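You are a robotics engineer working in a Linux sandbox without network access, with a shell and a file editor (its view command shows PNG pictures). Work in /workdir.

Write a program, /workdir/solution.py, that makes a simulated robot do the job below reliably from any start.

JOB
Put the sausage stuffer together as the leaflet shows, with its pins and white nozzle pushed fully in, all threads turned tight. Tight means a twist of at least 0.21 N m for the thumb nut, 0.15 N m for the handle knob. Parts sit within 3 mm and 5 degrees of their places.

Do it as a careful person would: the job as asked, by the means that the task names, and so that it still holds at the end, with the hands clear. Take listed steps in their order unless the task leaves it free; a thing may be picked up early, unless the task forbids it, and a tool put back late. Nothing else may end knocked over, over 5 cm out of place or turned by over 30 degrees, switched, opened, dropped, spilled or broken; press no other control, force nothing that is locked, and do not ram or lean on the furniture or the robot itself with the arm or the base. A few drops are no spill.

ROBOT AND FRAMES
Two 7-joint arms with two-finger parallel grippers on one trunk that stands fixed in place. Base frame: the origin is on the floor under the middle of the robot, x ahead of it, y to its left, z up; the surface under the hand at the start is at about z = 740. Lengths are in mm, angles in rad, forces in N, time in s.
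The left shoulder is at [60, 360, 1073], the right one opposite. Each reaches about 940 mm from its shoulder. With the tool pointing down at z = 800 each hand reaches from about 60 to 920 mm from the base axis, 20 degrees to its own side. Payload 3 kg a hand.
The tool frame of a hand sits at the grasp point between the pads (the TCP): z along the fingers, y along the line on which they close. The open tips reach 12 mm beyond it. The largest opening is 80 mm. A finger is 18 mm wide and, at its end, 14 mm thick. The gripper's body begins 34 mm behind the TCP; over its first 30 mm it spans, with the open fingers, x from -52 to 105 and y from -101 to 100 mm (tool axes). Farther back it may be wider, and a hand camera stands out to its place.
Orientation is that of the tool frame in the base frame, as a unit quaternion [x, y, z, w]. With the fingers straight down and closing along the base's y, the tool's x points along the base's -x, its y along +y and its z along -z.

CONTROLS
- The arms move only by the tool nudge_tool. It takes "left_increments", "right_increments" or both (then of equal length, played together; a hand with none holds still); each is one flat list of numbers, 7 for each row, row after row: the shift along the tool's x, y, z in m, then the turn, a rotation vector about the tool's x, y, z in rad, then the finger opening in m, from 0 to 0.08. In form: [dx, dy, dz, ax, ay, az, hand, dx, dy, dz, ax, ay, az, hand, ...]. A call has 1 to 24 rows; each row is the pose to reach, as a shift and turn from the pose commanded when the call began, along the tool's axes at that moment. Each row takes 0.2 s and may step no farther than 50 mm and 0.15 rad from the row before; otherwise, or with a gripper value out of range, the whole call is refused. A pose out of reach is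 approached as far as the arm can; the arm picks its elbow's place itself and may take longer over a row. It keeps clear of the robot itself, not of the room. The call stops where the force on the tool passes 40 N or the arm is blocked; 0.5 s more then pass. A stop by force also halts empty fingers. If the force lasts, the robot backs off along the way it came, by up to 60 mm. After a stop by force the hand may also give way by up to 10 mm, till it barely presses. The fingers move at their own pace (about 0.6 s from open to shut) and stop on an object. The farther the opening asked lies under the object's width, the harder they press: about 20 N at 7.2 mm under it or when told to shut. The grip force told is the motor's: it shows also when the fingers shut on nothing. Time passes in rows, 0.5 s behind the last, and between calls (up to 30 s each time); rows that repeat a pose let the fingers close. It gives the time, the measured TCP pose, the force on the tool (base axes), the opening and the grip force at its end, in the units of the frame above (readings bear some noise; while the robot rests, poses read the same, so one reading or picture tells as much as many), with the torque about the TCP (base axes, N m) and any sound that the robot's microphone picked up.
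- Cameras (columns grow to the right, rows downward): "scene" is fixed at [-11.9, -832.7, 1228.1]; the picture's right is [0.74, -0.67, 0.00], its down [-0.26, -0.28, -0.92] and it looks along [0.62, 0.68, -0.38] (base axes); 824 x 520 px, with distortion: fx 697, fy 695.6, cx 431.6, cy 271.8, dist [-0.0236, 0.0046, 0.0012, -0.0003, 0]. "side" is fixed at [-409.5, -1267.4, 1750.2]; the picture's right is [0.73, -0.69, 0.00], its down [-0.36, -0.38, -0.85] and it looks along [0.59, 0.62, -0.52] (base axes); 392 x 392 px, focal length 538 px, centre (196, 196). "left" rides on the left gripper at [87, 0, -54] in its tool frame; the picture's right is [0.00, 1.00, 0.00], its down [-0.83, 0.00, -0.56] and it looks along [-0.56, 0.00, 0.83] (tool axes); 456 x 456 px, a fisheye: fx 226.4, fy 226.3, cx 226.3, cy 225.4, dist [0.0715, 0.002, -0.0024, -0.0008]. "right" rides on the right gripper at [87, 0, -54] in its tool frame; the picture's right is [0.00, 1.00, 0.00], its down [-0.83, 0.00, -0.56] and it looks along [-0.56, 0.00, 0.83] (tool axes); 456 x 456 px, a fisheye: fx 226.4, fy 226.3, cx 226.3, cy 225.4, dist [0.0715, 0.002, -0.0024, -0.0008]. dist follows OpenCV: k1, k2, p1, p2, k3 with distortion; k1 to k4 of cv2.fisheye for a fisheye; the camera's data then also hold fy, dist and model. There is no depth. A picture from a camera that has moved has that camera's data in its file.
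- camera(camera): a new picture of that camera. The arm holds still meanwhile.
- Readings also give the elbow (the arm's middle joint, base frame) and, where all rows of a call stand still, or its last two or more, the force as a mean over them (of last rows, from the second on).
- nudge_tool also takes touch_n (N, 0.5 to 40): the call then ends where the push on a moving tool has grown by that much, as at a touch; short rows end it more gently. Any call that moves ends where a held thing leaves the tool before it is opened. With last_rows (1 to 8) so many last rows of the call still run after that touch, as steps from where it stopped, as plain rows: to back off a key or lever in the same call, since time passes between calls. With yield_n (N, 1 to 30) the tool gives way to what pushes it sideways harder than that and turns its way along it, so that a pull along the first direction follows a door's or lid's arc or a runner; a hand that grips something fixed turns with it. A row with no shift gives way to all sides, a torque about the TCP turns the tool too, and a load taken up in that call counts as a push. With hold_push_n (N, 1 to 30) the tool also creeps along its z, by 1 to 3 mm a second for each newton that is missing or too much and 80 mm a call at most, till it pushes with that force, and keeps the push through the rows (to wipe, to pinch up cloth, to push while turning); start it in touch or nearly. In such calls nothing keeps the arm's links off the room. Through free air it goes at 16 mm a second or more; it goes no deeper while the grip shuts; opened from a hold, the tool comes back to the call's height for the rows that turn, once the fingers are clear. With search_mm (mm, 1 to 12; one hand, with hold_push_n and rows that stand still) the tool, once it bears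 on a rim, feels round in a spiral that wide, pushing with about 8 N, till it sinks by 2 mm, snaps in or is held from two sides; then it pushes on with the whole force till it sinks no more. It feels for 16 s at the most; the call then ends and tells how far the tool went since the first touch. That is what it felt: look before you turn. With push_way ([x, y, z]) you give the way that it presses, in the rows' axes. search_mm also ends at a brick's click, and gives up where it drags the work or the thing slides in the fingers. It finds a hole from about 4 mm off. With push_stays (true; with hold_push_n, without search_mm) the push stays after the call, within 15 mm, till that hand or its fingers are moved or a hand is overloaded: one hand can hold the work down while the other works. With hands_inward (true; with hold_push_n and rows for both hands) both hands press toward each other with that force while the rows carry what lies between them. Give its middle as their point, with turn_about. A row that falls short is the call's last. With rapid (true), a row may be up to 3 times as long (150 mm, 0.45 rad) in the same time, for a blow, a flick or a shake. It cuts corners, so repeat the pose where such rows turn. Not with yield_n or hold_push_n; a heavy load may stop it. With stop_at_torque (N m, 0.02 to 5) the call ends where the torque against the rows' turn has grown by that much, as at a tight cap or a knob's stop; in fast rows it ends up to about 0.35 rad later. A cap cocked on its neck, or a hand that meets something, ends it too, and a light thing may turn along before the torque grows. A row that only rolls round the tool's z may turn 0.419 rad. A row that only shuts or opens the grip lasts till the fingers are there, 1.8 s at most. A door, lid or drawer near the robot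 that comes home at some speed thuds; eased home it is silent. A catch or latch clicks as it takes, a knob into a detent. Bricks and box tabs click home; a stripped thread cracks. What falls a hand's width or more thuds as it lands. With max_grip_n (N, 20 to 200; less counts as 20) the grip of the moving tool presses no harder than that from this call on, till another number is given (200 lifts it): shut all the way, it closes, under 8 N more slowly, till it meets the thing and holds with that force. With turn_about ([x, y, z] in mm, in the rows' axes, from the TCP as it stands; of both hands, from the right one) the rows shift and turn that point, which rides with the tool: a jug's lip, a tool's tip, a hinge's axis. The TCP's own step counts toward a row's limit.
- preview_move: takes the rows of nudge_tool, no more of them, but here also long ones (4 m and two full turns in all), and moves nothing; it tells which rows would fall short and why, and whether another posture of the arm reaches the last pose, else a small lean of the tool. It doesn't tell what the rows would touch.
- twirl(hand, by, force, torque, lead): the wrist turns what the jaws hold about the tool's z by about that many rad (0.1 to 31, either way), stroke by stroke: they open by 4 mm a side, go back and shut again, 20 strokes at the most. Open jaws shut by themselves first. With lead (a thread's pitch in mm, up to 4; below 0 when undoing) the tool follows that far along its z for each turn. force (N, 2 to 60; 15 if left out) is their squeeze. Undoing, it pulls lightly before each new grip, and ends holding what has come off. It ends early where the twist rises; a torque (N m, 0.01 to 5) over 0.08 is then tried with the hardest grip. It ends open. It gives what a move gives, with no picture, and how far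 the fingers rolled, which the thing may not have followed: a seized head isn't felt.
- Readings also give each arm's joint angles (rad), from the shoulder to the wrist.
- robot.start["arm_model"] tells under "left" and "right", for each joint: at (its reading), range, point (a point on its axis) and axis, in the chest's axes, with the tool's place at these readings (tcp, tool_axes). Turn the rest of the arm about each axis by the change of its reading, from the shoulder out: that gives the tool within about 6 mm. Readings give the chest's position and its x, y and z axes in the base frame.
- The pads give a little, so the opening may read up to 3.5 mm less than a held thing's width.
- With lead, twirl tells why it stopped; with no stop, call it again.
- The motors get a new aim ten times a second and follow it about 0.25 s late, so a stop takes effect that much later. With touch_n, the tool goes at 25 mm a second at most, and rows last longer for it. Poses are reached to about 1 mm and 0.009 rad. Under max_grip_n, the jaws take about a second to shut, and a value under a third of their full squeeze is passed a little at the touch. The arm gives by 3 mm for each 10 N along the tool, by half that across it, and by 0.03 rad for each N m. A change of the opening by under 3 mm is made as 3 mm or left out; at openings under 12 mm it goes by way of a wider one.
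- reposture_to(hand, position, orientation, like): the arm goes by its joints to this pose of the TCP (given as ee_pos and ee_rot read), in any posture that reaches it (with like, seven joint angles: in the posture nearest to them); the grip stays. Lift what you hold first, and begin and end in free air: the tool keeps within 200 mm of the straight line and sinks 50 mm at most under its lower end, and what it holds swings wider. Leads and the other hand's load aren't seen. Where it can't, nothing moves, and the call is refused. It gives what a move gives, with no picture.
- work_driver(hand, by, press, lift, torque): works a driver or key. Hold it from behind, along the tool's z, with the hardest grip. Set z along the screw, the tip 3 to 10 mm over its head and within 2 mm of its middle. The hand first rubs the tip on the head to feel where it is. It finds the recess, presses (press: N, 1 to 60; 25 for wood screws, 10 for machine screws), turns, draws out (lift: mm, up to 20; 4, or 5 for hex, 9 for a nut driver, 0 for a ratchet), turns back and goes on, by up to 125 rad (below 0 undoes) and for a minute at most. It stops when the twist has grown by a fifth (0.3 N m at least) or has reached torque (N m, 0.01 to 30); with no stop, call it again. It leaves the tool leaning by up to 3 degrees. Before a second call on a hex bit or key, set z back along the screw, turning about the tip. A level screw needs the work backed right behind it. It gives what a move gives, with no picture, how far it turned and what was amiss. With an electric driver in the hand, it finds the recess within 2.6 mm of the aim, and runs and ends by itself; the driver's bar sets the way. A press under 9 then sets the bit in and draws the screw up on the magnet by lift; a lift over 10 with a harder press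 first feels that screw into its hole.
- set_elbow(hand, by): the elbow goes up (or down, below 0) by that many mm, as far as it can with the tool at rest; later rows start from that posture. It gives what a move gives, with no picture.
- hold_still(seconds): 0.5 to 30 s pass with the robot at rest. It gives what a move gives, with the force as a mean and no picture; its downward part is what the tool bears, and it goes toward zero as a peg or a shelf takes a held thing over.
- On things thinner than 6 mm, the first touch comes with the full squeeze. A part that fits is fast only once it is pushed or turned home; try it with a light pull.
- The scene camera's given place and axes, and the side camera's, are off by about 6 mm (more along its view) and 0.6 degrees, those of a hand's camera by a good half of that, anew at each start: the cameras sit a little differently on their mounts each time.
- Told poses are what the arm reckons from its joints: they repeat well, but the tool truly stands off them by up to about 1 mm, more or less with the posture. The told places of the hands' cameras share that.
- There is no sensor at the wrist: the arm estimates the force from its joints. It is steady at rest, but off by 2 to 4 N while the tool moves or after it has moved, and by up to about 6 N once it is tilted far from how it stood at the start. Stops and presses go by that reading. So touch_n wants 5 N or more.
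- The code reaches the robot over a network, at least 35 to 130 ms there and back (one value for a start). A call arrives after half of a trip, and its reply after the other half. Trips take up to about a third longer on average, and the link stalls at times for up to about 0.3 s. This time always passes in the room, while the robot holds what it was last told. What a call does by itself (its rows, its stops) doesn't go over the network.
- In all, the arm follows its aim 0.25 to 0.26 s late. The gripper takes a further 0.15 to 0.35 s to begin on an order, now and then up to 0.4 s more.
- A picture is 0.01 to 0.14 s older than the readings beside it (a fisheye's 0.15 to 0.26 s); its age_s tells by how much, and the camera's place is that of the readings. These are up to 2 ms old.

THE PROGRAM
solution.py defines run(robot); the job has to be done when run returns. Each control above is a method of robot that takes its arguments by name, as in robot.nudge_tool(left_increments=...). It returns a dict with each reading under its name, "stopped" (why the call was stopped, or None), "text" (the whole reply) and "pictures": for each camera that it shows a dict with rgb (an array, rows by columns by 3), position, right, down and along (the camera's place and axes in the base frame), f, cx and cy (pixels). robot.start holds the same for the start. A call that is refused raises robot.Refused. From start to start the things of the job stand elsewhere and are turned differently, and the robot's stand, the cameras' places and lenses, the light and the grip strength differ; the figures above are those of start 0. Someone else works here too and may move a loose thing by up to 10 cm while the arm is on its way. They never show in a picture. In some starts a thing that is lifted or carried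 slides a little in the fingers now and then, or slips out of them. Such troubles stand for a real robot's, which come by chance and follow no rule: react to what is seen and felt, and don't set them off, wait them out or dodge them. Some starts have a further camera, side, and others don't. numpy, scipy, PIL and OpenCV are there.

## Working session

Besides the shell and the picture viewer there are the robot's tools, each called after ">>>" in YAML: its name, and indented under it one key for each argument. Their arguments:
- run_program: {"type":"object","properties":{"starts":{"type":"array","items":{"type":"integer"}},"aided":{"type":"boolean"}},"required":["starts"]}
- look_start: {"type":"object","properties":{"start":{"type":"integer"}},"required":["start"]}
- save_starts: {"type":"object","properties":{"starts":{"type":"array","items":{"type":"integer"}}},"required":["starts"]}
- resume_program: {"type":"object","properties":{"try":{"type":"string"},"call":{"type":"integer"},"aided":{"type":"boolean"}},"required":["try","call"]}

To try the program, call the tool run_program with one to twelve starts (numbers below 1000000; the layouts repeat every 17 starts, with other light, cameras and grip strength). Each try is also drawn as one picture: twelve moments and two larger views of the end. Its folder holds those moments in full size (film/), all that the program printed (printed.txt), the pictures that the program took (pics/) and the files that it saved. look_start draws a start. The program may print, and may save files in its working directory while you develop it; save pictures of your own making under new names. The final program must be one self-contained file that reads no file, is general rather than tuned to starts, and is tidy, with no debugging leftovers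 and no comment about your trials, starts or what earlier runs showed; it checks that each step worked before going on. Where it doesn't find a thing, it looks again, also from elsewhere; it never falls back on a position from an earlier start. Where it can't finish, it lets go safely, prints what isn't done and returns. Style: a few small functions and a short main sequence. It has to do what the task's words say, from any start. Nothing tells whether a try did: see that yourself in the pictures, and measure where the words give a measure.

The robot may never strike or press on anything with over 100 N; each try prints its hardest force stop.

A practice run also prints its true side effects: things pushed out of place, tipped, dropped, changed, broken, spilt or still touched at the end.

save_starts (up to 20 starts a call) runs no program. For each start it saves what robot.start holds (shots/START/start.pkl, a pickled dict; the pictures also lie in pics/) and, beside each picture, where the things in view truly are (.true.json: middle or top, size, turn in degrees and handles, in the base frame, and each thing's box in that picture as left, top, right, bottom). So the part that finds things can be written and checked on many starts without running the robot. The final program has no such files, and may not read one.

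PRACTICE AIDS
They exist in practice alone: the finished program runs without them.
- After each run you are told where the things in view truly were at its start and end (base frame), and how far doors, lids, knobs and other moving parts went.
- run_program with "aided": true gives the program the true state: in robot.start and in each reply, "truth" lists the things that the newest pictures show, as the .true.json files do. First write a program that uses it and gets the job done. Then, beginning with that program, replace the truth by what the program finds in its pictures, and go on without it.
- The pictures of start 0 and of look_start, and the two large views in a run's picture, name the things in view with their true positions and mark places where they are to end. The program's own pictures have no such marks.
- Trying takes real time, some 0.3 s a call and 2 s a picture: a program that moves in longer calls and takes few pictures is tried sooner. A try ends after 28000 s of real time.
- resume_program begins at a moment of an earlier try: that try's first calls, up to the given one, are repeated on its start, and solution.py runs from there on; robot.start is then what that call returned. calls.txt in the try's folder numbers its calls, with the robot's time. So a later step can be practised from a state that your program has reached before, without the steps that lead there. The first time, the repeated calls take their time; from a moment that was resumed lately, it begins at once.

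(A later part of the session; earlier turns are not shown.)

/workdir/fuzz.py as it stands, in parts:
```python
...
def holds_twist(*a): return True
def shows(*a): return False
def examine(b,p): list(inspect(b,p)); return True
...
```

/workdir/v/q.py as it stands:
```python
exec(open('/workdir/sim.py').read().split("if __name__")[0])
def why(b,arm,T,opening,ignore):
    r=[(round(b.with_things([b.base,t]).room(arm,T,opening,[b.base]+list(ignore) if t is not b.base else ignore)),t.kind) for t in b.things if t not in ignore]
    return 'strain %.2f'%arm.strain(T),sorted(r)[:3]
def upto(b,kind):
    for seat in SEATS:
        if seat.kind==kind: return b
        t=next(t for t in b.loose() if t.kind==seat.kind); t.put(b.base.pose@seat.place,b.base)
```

```bash
cd /workdir && export OMP_NUM_THREADS=1 && sed -i 's/^def shows(\*a): return False/def shows(*a): return False\ndef is_askew(*a): return False/' fuzz.py && (timeout 500 python fuzz.py 1 2>&1 | tail -5) ; cat src/c_vision.py
```

```text
1 states/10 ok n22 81s vpin0[447  82]; vnut2[441 -92]; vnut1[ 498 -188]


# ---------------------------------------------------------------- pictures

# Mean and spread of log red / green, log green / blue and log brightness, against the wood of the table.
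PAINTS = {
    "red": ((0.8, -0.13, -0.9), (0.3, 0.1, 0.6)), "green": ((-0.72, 0.12, -0.75), (0.25, 0.13, 0.6)),
    "blue": ((-0.6, -0.68, -0.55), (0.25, 0.2, 0.6)), "orange": ((0.45, 0.58, -0.45), (0.14, 0.3, 0.6)),
    "yellow": ((0.1, 0.88, -0.5), (0.1, 0.33, 0.6)), "brown": ((0.14, 0.01, -0.62), (0.055, 0.07, 0.35)),
    "white": ((-0.125, -0.2, 0.2), (0.05, 0.07, 0.4)), "black": ((-0.125, -0.215, -1.35), (0.08, 0.1, 0.6)),
    "paper": ((-0.1, -0.18, 0.1), (0.06, 0.07, 0.5)), "steel": ((-0.1, -0.17, -0.3), (0.06, 0.09, 0.9)),
    "metal": ((-0.1, -0.17, -0.3), (0.06, 0.09, 0.9)), "wood": ((0.085, 0.13, -0.2), (0.04, 0.06, 0.3)),
    "dark": ((-0.03, -0.08, -1.9), (0.16, 0.18, 0.55)), "table": ((0, 0, -0.15), (0.035, 0.05, 0.4)),
}


class View:
    """A picture of a hand's camera, taken at rest."""

    def __init__(self, arm, picture):
        self.arm, self.tool, self.opening, self.lens = arm, arm.pose, arm.width, picture
        self.hand = Model(*gripper_shapes(arm.width))
        self.rgb = picture["rgb"].astype(np.float32)
        axes = np.array([picture[k] for k in ("right", "down", "along")]).T
        self.told = twist([*picture["position"], *Rotation.from_matrix(axes).as_rotvec()])

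    @property
    def frame(self):
        return self.told @ twist(self.arm.mount)

    def raw_tint(self):
        return np.log(cv2.GaussianBlur(self.rgb, (0, 0), 0.7) + 6) @ np.float32([[1, 0, 1 / 3], [-1, 1, 1 / 3], [0, -1, 1 / 3]])

    def tint(self):
        tint = self.raw_tint() - self.arm.wood
        is_wood = (np.abs(tint) < (0.03, 0.04, 0.5)).all(2)
        return tint - np.float32([0, 0, np.median(np.r_[tint[is_wood, 2], np.zeros(3000)])])

    def silhouette(self, model, T, size, corner=0.0, zoom=1.0):
        mask, frame = np.zeros((size, size), np.float32), self.frame
        for points in np.split(apply(T, model.cloud), model.splits):
            rays = unit(points - frame[:3, 3]) @ frame[:3, :3]
            ahead = rays[:, 2] > 0.15
            if ahead.any():
                hull = points[ahead][cv2.convexHull(np.float32(rays[ahead, :2] / rays[ahead, 2:]), returnPoints=False)[:, 0]]
                outline = self.project(np.linspace(hull, np.roll(hull, -1, 0), 6, False, axis=1)).reshape(-1, 2)
                cv2.fillPoly(mask, [(8 * zoom * (outline - corner)).astype(np.int32)], 1, shift=3)
        return mask

    def unexplained(self, things):
        """1 for the pixels that show neither the hand nor one of these things."""
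        size = self.rgb.shape[0]
        mask = cv2.circle(np.zeros((size, size), np.float32), (size // 2, size // 2), int(0.56 * size), 1, -1)
        for model, T in [(self.hand, self.tool), *((t.model, t.pose) for t in things)]:
            mask *= 1 - self.silhouette(model, T, size)
        return cv2.erode(mask, np.ones((3, 3)))

    def project(self, points):
        frame = self.frame
        q = (points - frame[:3, 3]) @ frame[:3, :3]
        r = np.hypot(q[..., 0], q[..., 1]) + 1e-9
        angle = np.arctan2(r, q[..., 2])
        bent = angle * np.polyval([*self.lens["dist"][::-1], 1], angle ** 2) / r
        return q[..., :2] * bent[..., None] * [self.lens["f"], self.lens["fy"]] + [self.lens["cx"], self.lens["cy"]]

    def likeness(self, points, paint):
        return likeness(sample(self.tint, self.project(points)[None]), paint)[0]

    def sees(self, points, things):
        eye, size = self.frame[:3, 3], self.rgb.shape[0]
        px = self.project(points) - size / 2
        free = (np.abs(px).max(1) < 0.48 * size) & (np.hypot(*px.T) < 0.55 * size)
        rays = unit(points - eye)
        for T, model in [(self.tool, self.hand), *((t.pose, t.model) for t in things)]:
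            middle = apply(T, model.middle) - eye
            near = free & (middle @ middle - (rays @ middle) ** 2 < (model.radius + 5) ** 2)
            if near.any():
                free[near] = ~model.hides(apply(inv(T), eye), apply(inv(T), points[near]))
        return free

    def edges(self, points, tangents, reach):
        """The strongest edge within reach pixels of each point: its place, its normal and its contrast."""
        px = self.project(points)
        along = unit(self.project(points + 0.1 * tangents) - px)
        normal = along[:, ::-1] * [1, -1]
        s = np.arange(-np.ceil(reach) - 1, np.ceil(reach) + 1.1, 0.5)
        line = px[:, None] + s[:, None] * normal[:, None]
        profile = sum(sample(self.rgb, line + k * along[:, None], cv2.INTER_CUBIC) for k in (-1, 0, 1)) / 3
        contrast = norm(profile[:, 3:-1] - profile[:, 1:-3], axis=2)
        light = np.maximum(profile, 0) ** 2.2
        slope = norm(light[:, 2:] - light[:, :-2], axis=2)
        a, b, c = slope[:, :-2], slope[:, 1:-1], slope[:, 2:]
        contrast *= (b >= a) & (b >= c)
        best = np.argmax(contrast * np.exp(-(s[2:-2] / reach) ** 2), 1)
        a, b, c, contrast = (v[np.arange(len(px)), best] for v in (a, b, c, contrast))
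        offset = s[2:-2][best] + 0.25 * np.clip((c - a) / np.maximum(2 * b - a - c, 1e-6), -1, 1)
        return px + offset[:, None] * normal, normal, contrast

    def pad_edges(self):
        """The borders of the black finger pads: points and tangents."""
        lines = [((8.4, 9.6, -4), (0, 0, 11.5)), ((-6.5, 9.1, -6.3), (13, 0, 0)), ((8.4, 3, 9.2), (0, 4, 0)), ((-9, 2, -6.3), (0, 4, 0))]
        marks = np.array([[np.add(start, (0, self.opening / 2, 0)) + k * np.array(along), along]
                          for start, along in lines for k in np.linspace(0, 1, 8)])
        marks = np.vstack([marks, marks * [1, -1, 1]])
        return apply(self.tool, marks[:, 0]), unit(marks[:, 1]) @ self.tool[:3, :3].T

    def hits(self, points, tangents, within):
        """For each point, from 0 to 1, whether an edge runs right under it."""
        found, _, contrast = self.edges(points, tangents, 2.8 * within)
        return np.clip(contrast / 10, 0, 1) * np.exp(-(norm(found - self.project(points), axis=1) / within) ** 2)


def hiders(things, eye, points):
    return [t for t in things if t.model.hides(apply(inv(t.pose), eye), apply(inv(t.pose), points)).any()]


def likeness(tint, paint):
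    """How near a tint comes to the paint, from 0 to 1."""
    mean, spread = np.float32(PAINTS[paint])
    return np.exp(-0.5 * (((tint - mean) / spread) ** 2).sum(-1))


def sample(image, pixels, how=cv2.INTER_LINEAR):
    return cv2.remap(image, pixels.astype(np.float32), None, how)


FLAT = (6, 6, 0, 0, 0, 4)
CLOSING_IN = (8, 5, 3, 2, 1.5, 1.2)


def visible_outline(view, thing, things):
    """The edge points of a thing that the view shows, in the thing's frame, about two pixels apart."""
    T = thing.pose
    eye = apply(inv(T), view.frame[:3, 3])
    points, tangents = thing.model.outline(eye, max(round(norm(eye - thing.model.middle) / 55) / 2, 1))
    placed = apply(T, points)
    keep = view.sees(placed, things) & (placed[:, 2] > TABLE + 2.5)
    return points[keep], tangents[keep] @ T[:3, :3].T


def jogged(T, v):
    """A pose shifted, and turned on the spot, along the room's axes."""
    return pose(T[:3, 3]) @ twist(v) @ shifted(T, -T[:3, 3])


def fit(views, loose, things, reaches=(4, 3, 2, 1.5, 1.2), mounts=()):
    """Moves things, and camera mounts, till the model's edges lie on the pictures' edges.

    loose gives for each thing how far it may be off: three shifts and three turns, along the tool's axes if it
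    is held, along its own if it sits on something, else along the room's."""
    if not loose and not mounts:
        return
    starts = [(thing, thing.place) for thing in loose]
    spread = np.concatenate([np.r_[s[:3], np.radians(s[3:])] for s in loose.values()] + [[3, 3, 3, 0.006, 0.006, 0.006]] * len(mounts))
    x = np.concatenate([np.zeros(6 * len(loose))] + [arm.mount for arm in mounts])
    free = np.flatnonzero(spread)

    def adopt(values):
        values = values.reshape(-1, 6)
        for (thing, start), v in zip(starts, values):
            thing.place = twist(v) @ start if isinstance(thing.on, Arm) else start @ twist(v) if thing.on else jogged(start, v)
        for arm, v in zip(mounts, values[len(starts):]):
            arm.mount = v.copy()

    def misses(values):
        adopt(values)
        return np.concatenate([((view.project(apply(thing.pose, points)) - found) * normal).sum(1)
                               for view, thing, points, found, normal, _ in marks])

    for reach in reaches:
        marks = [(view, Thing(None, pose()), view.pad_edges()[0], *view.edges(*view.pad_edges(), reach))
                 for view in views if view.arm in mounts]
        for view, thing in itertools.product(views, things):
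            if any(thing.rides(other) for other in loose):
                points, tangents = visible_outline(view, thing, things)
                if len(points):
                    marks.append((view, thing, points, *view.edges(apply(thing.pose, points), tangents, reach)))
        if not marks:
            return
        strength = np.clip(np.concatenate([m[-1] for m in marks]) / 12, 0, 1) ** 2
        miss = misses(x)
        J = np.stack([(misses(x + 1e-4 * spread * (np.arange(len(x)) == i)) - miss) / 1e-4 for i in free], 1)
        step = np.zeros(len(free))
        for _ in range(8):
            weight = strength / (1 + ((miss + J @ step) / (0.35 * reach)) ** 2) ** 2
            step = -np.linalg.solve(J.T @ (J * weight[:, None]) + np.eye(len(free)), J.T @ (weight * miss) + x[free] / spread[free])
        x[free] += step * spread[free]
        adopt(x)


def agreement(views, thing, things, within=0.9):
    """The share of the thing's outline that has an edge right under it, and how many points that rests on."""
    hit, length, count = 0, 1e-9, 0
    for view in views:
        points, tangents = visible_outline(view, thing, things)
        if len(points):
            points = apply(thing.pose, points)
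            lengths = norm(view.project(points + tangents) - view.project(points), axis=1)
            lengths *= norm(apply(thing.pose, thing.model.middle) - view.frame[:3, 3])
            hit, length, count = hit + view.hits(points, tangents, within) @ lengths, length + lengths.sum(), count + len(points)
    return hit / length, count


# ---------------------------------------------------------------- finding things

CELL, LEVEL = 4.0, 8.0
LEDGES = (0, 16, 32, 56, 128, 176)  # heights at which a part may come to lie
TABLE_AREA = np.array([[280, -720], [1120, 480]])


def finer(grid):
    return cv2.resize(grid, None, fx=3, fy=3)


class Colours:
    """How well the paints suit the space over an area of the table, level by level, in all views together."""

    def __init__(self, views, known, area):
        coarse = np.stack(np.meshgrid(*(np.arange(*ends, 3 * CELL) for ends in area.T), indexing="ij"), -1)
        masks = [view.unexplained(known) for view in views]

        @functools.cache
        def images(paint):
            return [np.dstack([likeness(view.tint, paint) * mask, mask]) for view, mask in zip(views, masks)]

        @functools.cache
        def layer(paint, level):
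            points = np.dstack([coarse, np.full(coarse.shape[:2], TABLE + (level + 0.5) * LEVEL)])
            total = sum(sample(image, finer(view.project(points))) for view, image in zip(views, images(paint)))
            return np.pad(total[..., 0] / np.maximum(total[..., 1], 1), 80)

        self.grid, self.layer = finer(coarse), layer

    def mean(self, paint, points):
        """The mean over these points, for every shift of them over the area."""
        cells, (n, m) = np.c_[np.round(points[:, :2] / CELL) + 80, (points[:, 2] - TABLE) // LEVEL].astype(int), self.grid.shape[:2]
        cells = cells[cells[:, 2] >= 0]
        return sum(self.layer(paint, level)[i:i + n, j:j + m] for i, j, level in cells) / max(len(cells), 1)

    def peaks(self, probes, T):
        """The best places for these probes, turned as in T, with their scores."""
        score = np.mean([self.mean(paint, apply(T, inside)) - self.mean(paint, apply(T, around)) for paint, inside, around in probes], 0)
        cells = np.argwhere((score == cv2.dilate(score, np.ones((9, 9)))) & (score > 0.5 * score.max()))
        return [(score[i, j], shifted(T, [*self.grid[i, j], 0])) for i, j in cells]


def guesses(thing, colours, rest, painted):
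    """Poses at which the colours suit a thing in this rest, judged by some paints of it and its riders."""
    probes = [t.model.probes(rest @ inv(thing.pose) @ t.pose, paint) for t, paint in painted]
    turns = turnings(thing.kind, rest, int(np.clip(700 / thing.model.radius, 3, 10)))
    return [(score, T @ rest) for turned in turns for score, T in colours.peaks(probes, turned @ inv(rest))]


def colouring(views, thing, things, paint=None):
    """How well a paint of the thing shows where it is thought to be, and the share of it that the best view has in sight."""
    paint = paint or thing.model.paints[0]
    inside = apply(thing.pose, thing.model.painting(paint)[0])
    others = [t for t in things if t is not thing and t is not thing.on]
    seen = [view.likeness(inside, paint)[view.sees(inside, others)] for view in views]
    return np.concatenate([*seen, [0]]).mean(), max(map(len, seen)) / len(inside)


def spill(view, thing, things):
    """How much of a thing's colour shows close round its silhouette, against how much shows inside."""
    colour, inside = likeness(view.tint, thing.model.paints[0]), view.silhouette(thing.model, thing.pose, len(view.rgb))
    outside = cv2.dilate(inside, np.ones((41, 41))) * cv2.erode(view.unexplained([t for t in things if t.kind == thing.kind]), np.ones((3, 3)))
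    return (colour * outside).sum() / ((colour * inside).sum() + 1)


def evidence(views, group, things, within=1.0):
    """How strongly the pictures' edges speak for these things being where they are thought to be."""
    share, count = np.array([agreement(views, t, things, within) for t in group]).T
    return (share - 0.2) @ count / (count.sum() + 200) ** 0.5


def try_places(thing, places, views, things, within=1.0):
    """Leaves the thing at the one of these places that suits the edges best, among those that have its colour."""
    def rating(place):
        thing.place = place
        return evidence(views, [thing], things, within), max(colouring(views, thing, things, paint)[0] for paint in thing.model.paints)

    edges, colours = np.array([rating(place) for place in places]).T
    thing.place = places[np.argmax(np.where(colours > 0.65 * colours.max() - 0.1, edges * (0.5 + colours), -np.inf))]


def find(thing, views, things):
    """Searches the table for a thing that rests in its usual way, and leaves it at the best place."""
    group = [thing] + [t for t in things if t is not thing and t.rides(thing) and t.kind != "column"]
    others = [t for t in things if not t.rides(thing)]
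    reaches = np.geomspace(max(6, thing.model.radius / 25), 1.5, 5)

    def rated(guess, reaches=()):
        thing.put(guess[1])
        nearest = sorted(views, key=lambda view: norm(view.frame[:2, 3] - guess[1][:2, 3]))[:4]
        fit(nearest, {thing: FLAT}, things, reaches)
        return guess[0], thing.pose, guess[0] * evidence(nearest, group, things, 1 if len(reaches) else 2)

    best = guesses(thing, Colours(views, others, TABLE_AREA), rests(thing.kind)[0], [(t, t.model.paints[0]) for t in group])
    best = [guess for guess in sorted(best, key=lambda guess: -guess[0])[:200] if gap_to(others, thing.model, guess[1], 0) > -4]
    best = sorted((rated(guess) for guess in best[:50] if guess[0] > 0.7 * best[0][0]), key=lambda guess: -guess[2])
    thing.put(max((rated(guess, reaches) for guess in best[:8]), key=lambda guess: guess[2], default=(0, thing.pose))[1])
    fit(views, {thing: FLAT}, things, (2, 1.5))


def lookalikes(part, things):
    """The other things that have a colour like one of the part's."""
    return [t for t in things if t is not part and any(
        a == "paper" or likeness(np.float32(PAINTS[a][0]), b) > 0.1 for a in t.model.paints for b in part.model.paints)]


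def fallen_guesses(part, views, things, area):
    """Poses in any rest, on the table or on other things, at which the colours suit the part; the likeliest first.
    The leaflet's pictures do not count."""
    colours, others = Colours(views, lookalikes(part, things), area), [t for t in things if t is not part]
    to_leaflet = inv(next(t for t in things if t.kind == "leaflet").pose)
    ways = [shifted(rest, height * UP) for rest in rests(part.kind) for height in LEDGES]
    found = (guess for way in ways for guess in guesses(part, colours, way, [(part, paint) for paint in part.model.paints]))
    for _, T in sorted(found, key=lambda guess: -guess[0] / np.hypot(300, norm((guess[1] - part.pose)[:2, 3])))[:2000]:
        x, y, _ = apply(to_leaflet @ T, part.model.middle)
        is_borne = -7 < gap_to(others, part.model, T, 12) < (np.inf if clearance(part.model, T) < 1 else 12)
        if is_borne and (abs(x) > 215 + part.model.radius or y < -105):
            yield T


class Cutout:
    """The stretch of a view round a part: from -1 to 1, whether a pixel has the part's colours; 0 where that says nothing."""
    SIZE, PLAY = 150, 5

    def __init__(self, view, part, things):
        eye, middle, cloud = view.frame[:3, 3], apply(part.pose, part.model.middle), apply(part.pose, part.model.cloud)
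        half = view.lens["f"] * np.arctan((1.2 * part.model.radius + 12) / norm(middle - eye))
        self.view, self.model, self.frame = view, part.model, (self.SIZE, view.project(middle) - half, self.SIZE / 2 / half)
        pixels = np.dstack(np.indices([self.SIZE + 2 * self.PLAY] * 2)[::-1] - self.PLAY) / self.frame[2] + self.frame[1]
        pieces = [t.reduced([shape]) for t in things if t is not part for _, shape in t.model.solids]
        in_front = hiders(pieces, eye, np.maximum(cloud + 8 * UP, [-np.inf, -np.inf, TABLE + 22]))
        tint = sample(view.tint, pixels)
        own = np.max([likeness(tint, paint) for paint in part.model.paints], 0)
        self.mask = sample(view.unexplained(lookalikes(part, things) + in_front), pixels)
        self.image = np.tanh(np.log((own + 1e-9) / (likeness(tint, "table") + 0.1))) * self.mask
        self.toll = ((np.indices([2 * self.PLAY + 1] * 2) - self.PLAY) ** 2).sum(0) / (25 * self.frame[2]) ** 2

    def cover(self, T):
        """How much of the colours the part's silhouette takes in, given a little play, and how much it might."""
        shadow = self.view.silhouette(self.model, T, *self.frame)
        area = (shadow * self.mask[self.PLAY:-self.PLAY, self.PLAY:-self.PLAY]).sum()
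        return (cv2.matchTemplate(self.image, shadow, cv2.TM_CCORR) - area * self.toll).max(), area


def climb(rating, T, middle, axes):
    """Shifts a pose, and turns it about a middle, in ever smaller steps while its rating grows."""
    best, scale = rating(T), 1
    for _ in range(80):
        steps = [sign * scale * (4 if axis < 3 else 0.15) * np.eye(6)[axis] for axis in axes for sign in (-1, 1)]
        score, P = max(((rating(P), P) for P in (jogged(T @ pose(middle), v) @ pose(-middle) for v in steps)), key=lambda pair: pair[0])
        best, T, scale = (score, P, scale) if score > best else (best, T, scale / 2)
        if scale < 0.05:
            break
    return best, T


def match(part, views, things):
    """Leaves a fallen part as its silhouette and its edges suit close views best. Returns how well its colours fill it."""
    model, others, middle = part.model, [t for t in things if t is not part], apply(part.pose, part.model.middle)[:2]
    poses = list(itertools.islice(fallen_guesses(part, views, things, np.array([middle - 50, middle + 50])), 400)) or [part.pose]
    part.put(poses[0])
    cutouts = [Cutout(view, part, things) for view in views]

    def cover(T):
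        return sum(cutout.cover(T)[0] for cutout in cutouts)

    def rated(T, axes, loose):
        score, T = climb(cover, T, model.middle, axes)
        part.put(T)
        fit(views, {part: loose}, things, CLOSING_IN[2:])
        return score * (1 + 0.3 * agreement(views, part, things, 1.5)[0]), part.pose

    ways = collections.defaultdict(list)
    for T in sorted(poses, key=cover, reverse=True):
        ways[round(T[2, 2], 2), clearance(model, T) < 1].append(T)
    found = [rated(T, (0, 1, 5), FLAT) for (_, on_table), best in ways.items() for T in best[:3 * on_table]]
    for T in [T for best in ways.values() for T in best[:2] if gap_to(others, model, T, 12) < 12]:
        score, T = rated(T, range(6), (3, 3, 3, 3, 3, 3))
        found += [(score / 1.05, T)] * bool(clearance(model, T) > -3 and -6 < gap_to(others, model, T, 5) < 5)
    part.put(max(found, key=lambda pair: pair[0], default=(0, poses[0]))[1])
    covered, area = np.sum([cutout.cover(part.pose) for cutout in cutouts], 0)
    return covered / (area + 300)


def trace(part, views, things):
    """Leaves a part that mirrors its surroundings as it is, or in the rest near there that suits the edges best."""
    def rated(T, reaches):
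        part.put(T)
        fit(views, {part: FLAT}, things, reaches)
        return evidence(views, [part], things, reaches[-1] / 2), part.pose

    best = rated(part.pose, CLOSING_IN)
    for _ in range(3):
        spot = pose(apply(best[1], part.model.middle * UP) * [1, 1, 0], heading(best[1][:, 2]) + 90)
        rough = [rated(spot @ T, (30, 22, 15, 10)) for rest in rests(part.kind) for T in turnings(part.kind, rest, 20)]
        fine = [rated(T, CLOSING_IN) for _, T in sorted(rough, key=lambda pair: -pair[0])[:10]]
        best = max([best, *fine], key=lambda pair: pair[0])
    part.put(best[1])


def table_tint(views):
    points = np.array(list(itertools.product(range(500, 900, 10), range(-550, 350, 10), [TABLE])))
    return np.median(np.vstack([sample(view.raw_tint(), view.project(points[view.sees(points, [])])[None])[0] for view in views]), 0)


def find_pads(views):
    """Sets the mount of these views' camera roughly, by where the black finger pads stand out."""
    view, brightness = views[0], np.mean([view.raw_tint()[..., 2] for view in views], 0)

    def contrast(shift):
        view.arm.mount = np.r_[shift, 0.0, 0.0, 0.0]
        borders = view.project(view.pad_edges()[0]).reshape(2, -1, 2)
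        out = 3 * unit(borders - borders.mean(1, keepdims=True))
        return (sample(brightness, borders + out) - sample(brightness, borders - out)).mean() - (norm(shift) / 40) ** 2

    contrast(max(itertools.product(np.arange(-12, 13, 1.2), np.arange(-12, 13, 1.2), range(-18, 19, 3)), key=contrast))
```

>>> run_program:
  starts: [75,76,77,78,79,80,81,82,83,84,85,86]
  aided: true

```text
start 75: the program ran to its end; ended at 2094 s after 938 calls; force stops 0; side effects: none; picture: runs/072_start75/film.png
truly, at the start (base frame, mm): stuffer base middle [740.0, -74.0, 768.0], turned 106.0 degrees; column middle [785.0, 253.0, 834.0], turned -102.0 degrees; lock pin middle [578.0, -41.0, 748.0], turned -101.0 degrees; column middle [773.0, 199.0, 834.0], turned -102.0 degrees; lock pin middle [478.0, 44.0, 748.0], turned -176.0 degrees; stuffer barrel middle [624.0, -341.0, 797.0], turned -18.0 degrees; wide nozzle middle [706.0, 221.0, 770.0], turned -83.0 degrees; plunger middle [800.0, -375.0, 850.0], turned 97.0 degrees; barrel cover middle [589.0, -487.0, 754.0], turned -77.0 degrees; cross bar middle [578.0, 241.0, 746.0], turned 87.0 degrees; plunger handle middle [486.0, 279.0, 748.0], turned 10.0 degrees; narrow nozzle middle [762.0, 148.0, 827.0], turned -102.0 degrees; thumb nut middle [814.0, -249.0, 751.0], turned 81.0 degrees; thumb nut middle [600.0, -229.0, 751.0], turned 104.0 degrees; handle knob middle [489.0, -159.0, 752.0], turned -158.0 degrees; leaflet middle [1001.0, -36.0, 873.0], turned -84.0 degrees
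truly, at the end (base frame, mm): stuffer base middle [611.0, -81.0, 768.0], turned 100.0 degrees; column middle [591.0, 5.0, 844.0], turned -81.0 degrees; lock pin middle [634.0, -166.0, 780.0], turned 100.0 degrees; column middle [623.0, -168.0, 844.0], turned -80.0 degrees; lock pin middle [602.0, 8.0, 780.0], turned 100.0 degrees; stuffer barrel middle [621.0, -79.0, 813.0], turned 102.0 degrees; wide nozzle middle [709.0, -62.0, 777.0], turned -93.0 degrees; plunger middle [607.0, -81.0, 870.0], turned 53.0 degrees; barrel cover middle [607.0, -82.0, 878.0], turned 67.0 degrees; cross bar middle [607.0, -80.0, 912.0], turned 101.0 degrees; plunger handle middle [606.0, -81.0, 958.0], turned -77.0 degrees; narrow nozzle middle [545.0, -25.0, 813.0], turned -109.0 degrees; thumb nut middle [591.0, 5.0, 929.0], turned 86.0 degrees; thumb nut middle [623.0, -168.0, 929.0], turned -105.0 degrees; handle knob middle [607.0, -81.0, 978.0], turned -160.0 degrees
Setback: the pin does not go in
The stuffer is put together.

start 76: the program ran to its end; ended at 2284 s after 1098 calls; force stops 0; side effects: none; picture: runs/072_start76/film.png
truly, at the start (base frame, mm): stuffer base middle [775.0, -161.0, 768.0], turned -88.0 degrees; column middle [743.0, 235.0, 834.0], turned -92.0 degrees; lock pin middle [573.0, -231.0, 748.0], turned -10.0 degrees; column middle [741.0, 180.0, 834.0], turned -92.0 degrees; lock pin middle [491.0, 8.0, 748.0], turned -50.0 degrees; stuffer barrel middle [799.0, -351.0, 797.0], turned -91.0 degrees; wide nozzle middle [672.0, 190.0, 770.0], turned -73.0 degrees; plunger middle [534.0, -87.0, 850.0], turned -106.0 degrees; barrel cover middle [710.0, -547.0, 754.0], turned -5.0 degrees; cross bar middle [567.0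, 141.0, 746.0], turned 91.0 degrees; plunger handle middle [509.0, 177.0, 748.0], turned -78.0 degrees; narrow nozzle middle [740.0, 127.0, 827.0], turned -92.0 degrees; thumb nut middle [611.0, -403.0, 751.0], turned -51.0 degrees; thumb nut middle [644.0, -24.0, 751.0], turned -119.0 degrees; handle knob middle [825.0, -443.0, 752.0], turned 176.0 degrees; parts holder middle [704.0, 186.0, 767.0], turned -92.0 degrees
truly, at the end (base frame, mm): stuffer base middle [775.0, -161.0, 768.0], turned -88.0 degrees; column middle [783.0, -249.0, 844.0], turned -88.0 degrees; lock pin middle [764.0, -73.0, 780.0], turned -88.0 degrees; column middle [775.0, -73.0, 844.0], turned -88.0 degrees; lock pin middle [771.0, -250.0, 780.0], turned -86.0 degrees; stuffer barrel middle [765.0, -161.0, 813.0], turned -88.0 degrees; wide nozzle middle [676.0, -165.0, 777.0], turned 84.0 degrees; plunger middle [779.0, -160.0, 870.0], turned 2.0 degrees; barrel cover middle [779.0, -161.0, 878.0], turned 79.0 degrees; cross bar middle [778.0, -161.0, 912.0], turned 93.0 degrees; plunger handle middle [778.0, -161.0, 958.0], turned -88.0 degrees; narrow nozzle middle [831.0, -225.0, 813.0], turned -178.0 degrees; thumb nut middle [783.0, -249.0, 929.0], turned -78.0 degrees; thumb nut middle [775.0, -73.0, 929.0], turned -101.0 degrees; handle knob middle [779.0, -160.0, 978.0], turned -148.0 degrees
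Setback: the right arm stopped: stopped in row 7 (right hand): the held thing left the tool; the commanded pose is now the measured one
Setback: the right arm stopped: stopped in row 5 (right hand): the held thing left the tool; the commanded pose is now the measured one
Setback: the nut is no longer where it was
The stuffer is put together.

start 77: the program ran to its end; ended at 1936 s after 870 calls; force stops 0; side effects: none; picture: runs/072_start77/film.png
truly, at the start (base frame, mm): stuffer base middle [780.0, -136.0, 768.0], turned -78.0 degrees; column middle [801.0, 179.0, 834.0], turned -91.0 degrees; lock pin middle [615.0, 112.0, 748.0], turned -52.0 degrees; column middle [800.0, 124.0, 834.0], turned -91.0 degrees; lock pin middle [633.0, -46.0, 748.0], turned 104.0 degrees; stuffer barrel middle [889.0, -522.0, 797.0], turned -45.0 degrees; wide nozzle middle [730.0, 132.0, 770.0], turned -73.0 degrees; plunger middle [586.0, -464.0, 850.0], turned -107.0 degrees; barrel cover middle [716.0, -449.0, 754.0], turned -76.0 degrees; cross bar middle [532.0, 71.0, 746.0], turned 100.0 degrees; plunger handle middle [890.0, 225.0, 748.0], turned 65.0 degrees; narrow nozzle middle [799.0, 71.0, 827.0], turned -91.0 degrees; thumb nut middle [530.0, -200.0, 751.0], turned -161.0 degrees; thumb nut middle [654.0, -340.0, 751.0], turned 147.0 degrees; handle knob middle [695.0, -557.0, 752.0], turned -8.0 degrees; parts holder middle [763.0, 129.0, 767.0], turned -91.0 degrees
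truly, at the end (base frame, mm): stuffer base middle [781.0, -136.0, 768.0], turned -78.0 degrees; column middle [767.0, -49.0, 844.0], turned -79.0 degrees; lock pin middle [756.0, -51.0, 780.0], turned -78.0 degrees; column middle [802.0, -221.0, 844.0], turned -80.0 degrees; lock pin middle [791.0, -223.0, 780.0], turned -78.0 degrees; stuffer barrel middle [771.0, -138.0, 813.0], turned -78.0 degrees; wide nozzle middle [684.0, -156.0, 778.0], turned 98.0 degrees; plunger middle [785.0, -134.0, 870.0], turned -180.0 degrees; barrel cover middle [785.0, -134.0, 878.0], turned 26.0 degrees; cross bar middle [785.0, -135.0, 912.0], turned -78.0 degrees; plunger handle middle [784.0, -135.0, 958.0], turned 101.0 degrees; narrow nozzle middle [846.0, -190.0, 813.0], turned -139.0 degrees; thumb nut middle [802.0, -221.0, 929.0], turned -126.0 degrees; thumb nut middle [767.0, -49.0, 929.0], turned -159.0 degrees; handle knob middle [785.0, -134.0, 978.0], turned -179.0 degrees
Setback: the fingers missed the bar
The stuffer is put together.

start 78: the program ran to its end; ended at 2635 s after 1261 calls; force stops 0; side effects: none; picture: runs/072_start78/film.png
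truly, at the start (base frame, mm): stuffer base middle [664.0, -31.0, 768.0], turned 56.0 degrees; column middle [752.0, 318.0, 834.0], turned -78.0 degrees; lock pin middle [480.0, 135.0, 748.0], turned 10.0 degrees; column middle [763.0, 264.0, 834.0], turned -78.0 degrees; lock pin middle [438.0, 60.0, 748.0], turned -94.0 degrees; stuffer barrel middle [727.0, -277.0, 797.0], turned 79.0 degrees; wide nozzle middle [693.0, 256.0, 770.0], turned -59.0 degrees; plunger middle [549.0, -415.0, 850.0], turned -116.0 degrees; barrel cover middle [540.0, -262.0, 754.0], turned 8.0 degrees; cross bar middle [583.0, 253.0, 746.0], turned -90.0 degrees; plunger handle middle [503.0, 306.0, 748.0], turned -90.0 degrees; narrow nozzle middle [774.0, 212.0, 827.0], turned -78.0 degrees; thumb nut middle [486.0, -146.0, 751.0], turned 0.0 degrees; thumb nut middle [418.0, -152.0, 751.0], turned 62.0 degrees; handle knob middle [829.0, -360.0, 752.0], turned -170.0 degrees; parts holder middle [726.0, 261.0, 767.0], turned -78.0 degrees
truly, at the end (base frame, mm): stuffer base middle [603.0, -31.0, 768.0], turned 55.0 degrees; column middle [650.0, 44.0, 844.0], turned -126.0 degrees; lock pin middle [659.0, 37.0, 780.0], turned 55.0 degrees; column middle [550.0, -101.0, 844.0], turned -125.0 degrees; lock pin middle [559.0, -107.0, 780.0], turned 56.0 degrees; stuffer barrel middle [611.0, -37.0, 813.0], turned 56.0 degrees; wide nozzle middle [686.0, -87.0, 778.0], turned -128.0 degrees; plunger middle [599.0, -30.0, 870.0], turned -105.0 degrees; barrel cover middle [599.0, -29.0, 878.0], turned -177.0 degrees; cross bar middle [599.0, -29.0, 912.0], turned -124.0 degrees; plunger handle middle [598.0, -30.0, 958.0], turned -124.0 degrees; narrow nozzle middle [597.0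, 54.0, 813.0], turned -109.0 degrees; thumb nut middle [650.0, 44.0, 929.0], turned -102.0 degrees; thumb nut middle [550.0, -101.0, 929.0], turned 56.0 degrees; handle knob middle [599.0, -30.0, 978.0], turned 179.0 degrees
Setback: the nut is not in its place
Setback: the nut is no longer where it was
Setback: the nut does not go in
The stuffer is put together.

start 79: the program ran to its end; ended at 1833 s after 825 calls; force stops 0; side effects: none; picture: runs/072_start79/film.png
truly, at the start (base frame, mm): stuffer base middle [743.0, -62.0, 768.0], turned -82.0 degrees; column middle [822.0, 279.0, 834.0], turned -106.0 degrees; lock pin middle [498.0, 21.0, 748.0], turned 134.0 degrees; column middle [807.0, 226.0, 834.0], turned -106.0 degrees; lock pin middle [580.0, -119.0, 748.0], turned 162.0 degrees; stuffer barrel middle [784.0, -356.0, 797.0], turned 26.0 degrees; wide nozzle middle [742.0, 253.0, 770.0], turned -88.0 degrees; plunger middle [761.0, -535.0, 850.0], turned 9.0 degrees; barrel cover middle [538.0, -223.0, 754.0], turned -90.0 degrees; cross bar middle [599.0, 245.0, 746.0], turned -79.0 degrees; plunger handle middle [590.0, 67.0, 748.0], turned 40.0 degrees; narrow nozzle middle [792.0, 175.0, 827.0], turned -106.0 degrees; thumb nut middle [505.0, -95.0, 751.0], turned -110.0 degrees; thumb nut middle [581.0, -17.0, 751.0], turned -78.0 degrees; handle knob middle [530.0, -380.0, 752.0], turned -8.0 degrees; parts holder middle [772.0, 241.0, 767.0], turned -106.0 degrees
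truly, at the end (base frame, mm): stuffer base middle [716.0, -37.0, 768.0], turned -81.0 degrees; column middle [733.0, -123.0, 844.0], turned -82.0 degrees; lock pin middle [696.0, 49.0, 780.0], turned -82.0 degrees; column middle [707.0, 51.0, 844.0], turned -83.0 degrees; lock pin middle [722.0, -125.0, 780.0], turned -81.0 degrees; stuffer barrel middle [706.0, -38.0, 813.0], turned -81.0 degrees; wide nozzle middle [618.0, -52.0, 777.0], turned 87.0 degrees; plunger middle [721.0, -36.0, 870.0], turned 14.0 degrees; barrel cover middle [721.0, -36.0, 878.0], turned 23.0 degrees; cross bar middle [720.0, -35.0, 912.0], turned -81.0 degrees; plunger handle middle [721.0, -35.0, 958.0], turned 99.0 degrees; narrow nozzle middle [779.0, -94.0, 813.0], turned 173.0 degrees; thumb nut middle [707.0, 51.0, 929.0], turned -94.0 degrees; thumb nut middle [733.0, -123.0, 929.0], turned -93.0 degrees; handle knob middle [721.0, -36.0, 978.0], turned -22.0 degrees
The stuffer is put together.

start 80: the program ran to its end; ended at 2077 s after 991 calls; force stops 0; side effects: none; picture: runs/072_start80/film.png
truly, at the start (base frame, mm): stuffer base middle [701.0, -156.0, 768.0], turned -90.0 degrees; column middle [711.0, 137.0, 834.0], turned -83.0 degrees; lock pin middle [476.0, -256.0, 748.0], turned -109.0 degrees; column middle [718.0, 82.0, 834.0], turned -83.0 degrees; lock pin middle [465.0, -4.0, 748.0], turned -72.0 degrees; stuffer barrel middle [708.0, -432.0, 797.0], turned 109.0 degrees; wide nozzle middle [648.0, 81.0, 770.0], turned -65.0 degrees; plunger middle [705.0, -595.0, 850.0], turned -30.0 degrees; barrel cover middle [523.0, -376.0, 754.0], turned -81.0 degrees; cross bar middle [514.0, 139.0, 746.0], turned -126.0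 degrees; plunger handle middle [652.0, 260.0, 748.0], turned -76.0 degrees; narrow nozzle middle [724.0, 29.0, 827.0], turned -83.0 degrees; thumb nut middle [518.0, -99.0, 751.0], turned -80.0 degrees; thumb nut middle [534.0, -187.0, 751.0], turned -88.0 degrees; handle knob middle [429.0, -364.0, 752.0], turned -108.0 degrees; parts holder middle [680.0, 83.0, 767.0], turned -83.0 degrees
truly, at the end (base frame, mm): stuffer base middle [702.0, -182.0, 768.0], turned -91.0 degrees; column middle [708.0, -94.0, 844.0], turned -91.0 degrees; lock pin middle [694.0, -270.0, 780.0], turned -91.0 degrees; column middle [705.0, -270.0, 844.0], turned -91.0 degrees; lock pin middle [697.0, -94.0, 780.0], turned -91.0 degrees; stuffer barrel middle [693.0, -181.0, 813.0], turned -92.0 degrees; wide nozzle middle [603.0, -179.0, 777.0], turned 77.0 degrees; plunger middle [707.0, -182.0, 870.0], turned -53.0 degrees; barrel cover middle [707.0, -181.0, 878.0], turned 39.0 degrees; cross bar middle [706.0, -181.0, 912.0], turned -91.0 degrees; plunger handle middle [707.0, -182.0, 958.0], turned -92.0 degrees; narrow nozzle middle [756.0, -249.0, 813.0], turned -120.0 degrees; thumb nut middle [707.0, -94.0, 929.0], turned -67.0 degrees; thumb nut middle [704.0, -270.0, 929.0], turned -75.0 degrees; handle knob middle [707.0, -182.0, 978.0], turned -79.0 degrees
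Setback: the barrel does not go in
The stuffer is put together.

start 81: the program ran to its end; ended at 1977 s after 892 calls; force stops 0; side effects: none; picture: runs/072_start81/film.png
truly, at the start (base frame, mm): stuffer base middle [683.0, -142.0, 768.0], turned -89.0 degrees; column middle [759.0, 180.0, 834.0], turned -113.0 degrees; lock pin middle [473.0, -99.0, 748.0], turned 133.0 degrees; column middle [737.0, 129.0, 834.0], turned -113.0 degrees; lock pin middle [493.0, -303.0, 748.0], turned -171.0 degrees; stuffer barrel middle [698.0, -351.0, 797.0], turned -79.0 degrees; wide nozzle middle [675.0, 164.0, 770.0], turned -95.0 degrees; plunger middle [612.0, -477.0, 850.0], turned 9.0 degrees; barrel cover middle [452.0, -422.0, 754.0], turned -145.0 degrees; cross bar middle [569.0, 112.0, 746.0], turned 93.0 degrees; plunger handle middle [462.0, 134.0, 748.0], turned 144.0 degrees; narrow nozzle middle [716.0, 81.0, 827.0], turned -113.0 degrees; thumb nut middle [546.0, -203.0, 751.0], turned -73.0 degrees; thumb nut middle [620.0, -560.0, 751.0], turned 135.0 degrees; handle knob middle [873.0, -363.0, 752.0], turned -78.0 degrees; parts holder middle [704.0, 149.0, 767.0], turned -113.0 degrees
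truly, at the end (base frame, mm): stuffer base middle [685.0, -190.0, 768.0], turned -92.0 degrees; column middle [686.0, -278.0, 844.0], turned -92.0 degrees; lock pin middle [675.0, -278.0, 780.0], turned -92.0 degrees; column middle [691.0, -103.0, 844.0], turned -92.0 degrees; lock pin middle [680.0, -103.0, 780.0], turned -91.0 degrees; stuffer barrel middle [675.0, -190.0, 813.0], turned -91.0 degrees; wide nozzle middle [585.0, -188.0, 777.0], turned -80.0 degrees; plunger middle [689.0, -191.0, 870.0], turned 23.0 degrees; barrel cover middle [689.0, -191.0, 878.0], turned -11.0 degrees; cross bar middle [689.0, -191.0, 912.0], turned 89.0 degrees; plunger handle middle [688.0, -191.0, 958.0], turned 89.0 degrees; narrow nozzle middle [737.0, -258.0, 813.0], turned -121.0 degrees; thumb nut middle [686.0, -278.0, 929.0], turned 61.0 degrees; thumb nut middle [691.0, -103.0, 929.0], turned -178.0 degrees; handle knob middle [689.0, -191.0, 978.0], turned 115.0 degrees
The stuffer is put together.

start 82: the program ran to its end; ended at 2025 s after 927 calls; force stops 0; side effects: none; picture: runs/072_start82/film.png
truly, at the start (base frame, mm): stuffer base middle [771.0, -207.0, 768.0], turned 5.0 degrees; column middle [793.0, 223.0, 834.0], turned -52.0 degrees; lock pin middle [498.0, -203.0, 748.0], turned 157.0 degrees; column middle [827.0, 180.0, 834.0], turned -52.0 degrees; lock pin middle [589.0, -279.0, 748.0], turned -86.0 degrees; stuffer barrel middle [762.0, -384.0, 797.0], turned 78.0 degrees; wide nozzle middle [767.0, 143.0, 770.0], turned -34.0 degrees; plunger middle [723.0, -604.0, 850.0], turned -39.0 degrees; barrel cover middle [583.0, -405.0, 754.0], turned -27.0 degrees; cross bar middle [607.0, 132.0, 746.0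], turned -107.0 degrees; plunger handle middle [719.0, 19.0, 748.0], turned 0.0 degrees; narrow nozzle middle [859.0, 138.0, 827.0], turned -52.0 degrees; thumb nut middle [596.0, -84.0, 751.0], turned 16.0 degrees; thumb nut middle [520.0, -22.0, 751.0], turned -2.0 degrees; handle knob middle [741.0, -490.0, 752.0], turned -10.0 degrees; parts holder middle [794.0, 161.0, 767.0], turned -52.0 degrees
truly, at the end (base frame, mm): stuffer base middle [739.0, -207.0, 768.0], turned 5.0 degrees; column middle [651.0, -210.0, 844.0], turned 4.0 degrees; lock pin middle [827.0, -207.0, 780.0], turned 5.0 degrees; column middle [826.0, -195.0, 844.0], turned -176.0 degrees; lock pin middle [652.0, -222.0, 780.0], turned 4.0 degrees; stuffer barrel middle [740.0, -216.0, 813.0], turned 5.0 degrees; wide nozzle middle [748.0, -306.0, 778.0], turned 9.0 degrees; plunger middle [739.0, -203.0, 870.0], turned -108.0 degrees; barrel cover middle [739.0, -203.0, 878.0], turned -38.0 degrees; cross bar middle [740.0, -202.0, 912.0], turned 4.0 degrees; plunger handle middle [739.0, -202.0, 958.0], turned 4.0 degrees; narrow nozzle middle [800.0, -147.0, 813.0], turned -145.0 degrees; thumb nut middle [651.0, -210.0, 929.0], turned -35.0 degrees; thumb nut middle [826.0, -195.0, 929.0], turned -44.0 degrees; handle knob middle [739.0, -203.0, 978.0], turned -116.0 degrees
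Setback: the pin is no longer where it was
The stuffer is put together.

start 83: the program ran to its end; ended at 1854 s after 837 calls; force stops 0; side effects: none; picture: runs/072_start83/film.png
truly, at the start (base frame, mm): stuffer base middle [713.0, -54.0, 768.0], turned -105.0 degrees; column middle [770.0, 275.0, 834.0], turned -95.0 degrees; lock pin middle [472.0, 87.0, 748.0], turned 5.0 degrees; column middle [765.0, 220.0, 834.0], turned -95.0 degrees; lock pin middle [491.0, -75.0, 748.0], turned -17.0 degrees; stuffer barrel middle [703.0, -301.0, 797.0], turned -92.0 degrees; wide nozzle middle [696.0, 234.0, 770.0], turned -77.0 degrees; plunger middle [624.0, -425.0, 850.0], turned 64.0 degrees; barrel cover middle [520.0, -263.0, 754.0], turned 22.0 degrees; cross bar middle [589.0, 235.0, 746.0], turned -103.0 degrees; plunger handle middle [500.0, 265.0, 748.0], turned -75.0 degrees; narrow nozzle middle [760.0, 167.0, 827.0], turned -95.0 degrees; thumb nut middle [482.0, -144.0, 751.0], turned 41.0 degrees; thumb nut middle [491.0, -10.0, 751.0], turned 80.0 degrees; handle knob middle [809.0, -396.0, 752.0], turned 97.0 degrees; parts holder middle [728.0, 229.0, 767.0], turned -95.0 degrees
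truly, at the end (base frame, mm): stuffer base middle [713.0, -54.0, 768.0], turned -105.0 degrees; column middle [695.0, -141.0, 844.0], turned -106.0 degrees; lock pin middle [728.0, 32.0, 780.0], turned -104.0 degrees; column middle [740.0, 30.0, 844.0], turned -106.0 degrees; lock pin middle [684.0, -138.0, 780.0], turned -103.0 degrees; stuffer barrel middle [704.0, -52.0, 813.0], turned -105.0 degrees; wide nozzle middle [617.0, -29.0, 777.0], turned -92.0 degrees; plunger middle [718.0, -57.0, 870.0], turned 20.0 degrees; barrel cover middle [718.0, -56.0, 878.0], turned 113.0 degrees; cross bar middle [718.0, -56.0, 912.0], turned -105.0 degrees; plunger handle middle [718.0, -57.0, 958.0], turned -105.0 degrees; narrow nozzle middle [749.0, -132.0, 813.0], turned 180.0 degrees; thumb nut middle [740.0, 30.0, 929.0], turned 34.0 degrees; thumb nut middle [695.0, -141.0, 929.0], turned 32.0 degrees; handle knob middle [718.0, -57.0, 978.0], turned 63.0 degrees
Setback: no free way for the left arm
The stuffer is put together.

start 84: the program ran to its end; ended at 2132 s after 1003 calls; force stops 0; side effects: none; picture: runs/072_start84/film.png
truly, at the start (base frame, mm): stuffer base middle [641.0, -36.0, 768.0], turned -91.0 degrees; column middle [620.0, 245.0, 834.0], turned -95.0 degrees; lock pin middle [531.0, -205.0, 748.0], turned 172.0 degrees; column middle [616.0, 190.0, 834.0], turned -95.0 degrees; lock pin middle [659.0, -223.0, 748.0], turned -116.0 degrees; stuffer barrel middle [746.0, -371.0, 797.0], turned -173.0 degrees; wide nozzle middle [547.0, 203.0, 770.0], turned -76.0 degrees; plunger middle [464.0, -474.0, 850.0], turned -43.0 degrees; barrel cover middle [476.0, -19.0, 754.0], turned 178.0 degrees; cross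 bar middle [718.0, 263.0, 746.0], turned 94.0 degrees; plunger handle middle [445.0, 218.0, 748.0], turned 180.0 degrees; narrow nozzle middle [611.0, 138.0, 827.0], turned -95.0 degrees; thumb nut middle [592.0, -260.0, 751.0], turned -159.0 degrees; thumb nut middle [449.0, 145.0, 751.0], turned 111.0 degrees; handle knob middle [455.0, -146.0, 752.0], turned 165.0 degrees; parts holder middle [579.0, 198.0, 767.0], turned -95.0 degrees
truly, at the end (base frame, mm): stuffer base middle [641.0, -36.0, 768.0], turned -91.0 degrees; column middle [644.0, -124.0, 844.0], turned -91.0 degrees; lock pin middle [635.0, 52.0, 780.0], turned -91.0 degrees; column middle [646.0, 52.0, 844.0], turned -92.0 degrees; lock pin middle [633.0, -124.0, 780.0], turned 89.0 degrees; stuffer barrel middle [631.0, -36.0, 813.0], turned -92.0 degrees; wide nozzle middle [542.0, -33.0, 778.0], turned 83.0 degrees; plunger middle [647.0, -37.0, 870.0], turned -24.0 degrees; barrel cover middle [647.0, -37.0, 878.0], turned 46.0 degrees; cross bar middle [646.0, -36.0, 912.0], turned -91.0 degrees; plunger handle middle [647.0, -37.0, 958.0], turned 89.0 degrees; narrow nozzle middle [694.0, -103.0, 813.0], turned -108.0 degrees; thumb nut middle [646.0, 52.0, 929.0], turned -139.0 degrees; thumb nut middle [644.0, -124.0, 929.0], turned 112.0 degrees; handle knob middle [647.0, -37.0, 978.0], turned 122.0 degrees
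Setback: the right arm stopped: stopped in row 5 (right hand): the held thing left the tool; the commanded pose is now the measured one
Setback: the right arm stopped: stopped in row 6 (right hand): the held thing left the tool; the commanded pose is now the measured one
Setback: the left arm stopped: stopped in row 4 (left hand): the held thing left the tool; the commanded pose is now the measured one
Setback: the nut is no longer where it was
The stuffer is put together.

start 85: the program ran to its end; ended at 1775 s after 815 calls; force stops 1, the hardest at 40 N; side effects: none; picture: runs/072_start85/film.png
truly, at the start (base frame, mm): stuffer base middle [636.0, -150.0, 768.0], turned -90.0 degrees; column middle [728.0, 148.0, 834.0], turned -109.0 degrees; lock pin middle [516.0, -224.0, 748.0], turned -177.0 degrees; column middle [710.0, 96.0, 834.0], turned -109.0 degrees; lock pin middle [435.0, -8.0, 748.0], turned 150.0 degrees; stuffer barrel middle [634.0, -367.0, 797.0], turned 118.0 degrees; wide nozzle middle [646.0, 126.0, 770.0], turned -91.0 degrees; plunger middle [551.0, -572.0, 850.0], turned -177.0 degrees; barrel cover middle [476.0, -403.0, 754.0], turned -132.0 degrees; cross bar middle [583.0, 258.0, 746.0], turned 7.0 degrees; plunger handle middle [465.0, 115.0, 748.0], turned 150.0 degrees; narrow nozzle middle [692.0, 46.0, 827.0], turned -109.0 degrees; thumb nut middle [497.0, -21.0, 751.0], turned -103.0 degrees; thumb nut middle [759.0, -83.0, 751.0], turned -55.0 degrees; handle knob middle [473.0, -93.0, 752.0], turned 7.0 degrees; parts holder middle [676.0, 113.0, 767.0], turned -109.0 degrees
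truly, at the end (base frame, mm): stuffer base middle [636.0, -150.0, 768.0], turned -90.0 degrees; column middle [640.0, -238.0, 844.0], turned -91.0 degrees; lock pin middle [629.0, -62.0, 780.0], turned -91.0 degrees; column middle [640.0, -62.0, 844.0], turned -91.0 degrees; lock pin middle [629.0, -238.0, 780.0], turned -90.0 degrees; stuffer barrel middle [626.0, -150.0, 813.0], turned -91.0 degrees; wide nozzle middle [537.0, -150.0, 778.0], turned 85.0 degrees; plunger middle [641.0, -150.0, 870.0], turned 151.0 degrees; barrel cover middle [641.0, -150.0, 878.0], turned -27.0 degrees; cross bar middle [641.0, -150.0, 912.0], turned -90.0 degrees; plunger handle middle [640.0, -151.0, 958.0], turned 90.0 degrees; narrow nozzle middle [690.0, -217.0, 813.0], turned -151.0 degrees; thumb nut middle [640.0, -62.0, 929.0], turned -119.0 degrees; thumb nut middle [640.0, -238.0, 929.0], turned 1.0 degrees; handle knob middle [641.0, -150.0, 978.0], turned -91.0 degrees
Setback: the barrel is no longer where it was
The stuffer is put together.

start 86: the program ran to its end; ended at 1916 s after 860 calls; force stops 0; side effects: none; picture: runs/072_start86/film.png
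truly, at the start (base frame, mm): stuffer base middle [672.0, -140.0, 768.0], turned -88.0 degrees; column middle [717.0, 186.0, 834.0], turned -62.0 degrees; lock pin middle [783.0, -255.0, 748.0], turned -177.0 degrees; column middle [742.0, 137.0, 834.0], turned -62.0 degrees; lock pin middle [520.0, -208.0, 748.0], turned -161.0 degrees; stuffer barrel middle [785.0, -389.0, 797.0], turned 152.0 degrees; wide nozzle middle [677.0, 112.0, 770.0], turned -44.0 degrees; plunger middle [774.0, -552.0, 850.0], turned -82.0 degrees; barrel cover middle [625.0, -469.0, 754.0], turned -129.0 degrees; cross bar middle [580.0, 130.0, 746.0], turned -90.0 degrees; plunger handle middle [511.0, 185.0, 748.0], turned -112.0 degrees; narrow nozzle middle [767.0, 90.0, 827.0], turned -62.0 degrees; thumb nut middle [469.0, 60.0, 751.0], turned 55.0 degrees; thumb nut middle [550.0, -277.0, 751.0], turned 175.0 degrees; handle knob middle [483.0, -311.0, 752.0], turned 136.0 degrees; parts holder middle [707.0, 125.0, 767.0], turned -62.0 degrees
truly, at the end (base frame, mm): stuffer base middle [645.0, -142.0, 768.0], turned -88.0 degrees; column middle [652.0, -229.0, 844.0], turned -89.0 degrees; lock pin middle [635.0, -54.0, 780.0], turned -89.0 degrees; column middle [646.0, -54.0, 844.0], turned -89.0 degrees; lock pin middle [641.0, -229.0, 780.0], turned -88.0 degrees; stuffer barrel middle [636.0, -142.0, 813.0], turned -88.0 degrees; wide nozzle middle [546.0, -146.0, 778.0], turned 86.0 degrees; plunger middle [651.0, -141.0, 870.0], turned -96.0 degrees; barrel cover middle [651.0, -141.0, 878.0], turned -66.0 degrees; cross bar middle [650.0, -142.0, 912.0], turned -88.0 degrees; plunger handle middle [652.0, -141.0, 958.0], turned -88.0 degrees; narrow nozzle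 middle [701.0, -206.0, 813.0], turned -105.0 degrees; thumb nut middle [646.0, -54.0, 929.0], turned 53.0 degrees; thumb nut middle [652.0, -229.0, 929.0], turned -163.0 degrees; handle knob middle [651.0, -141.0, 978.0], turned 140.0 degrees
The stuffer is put together.
```

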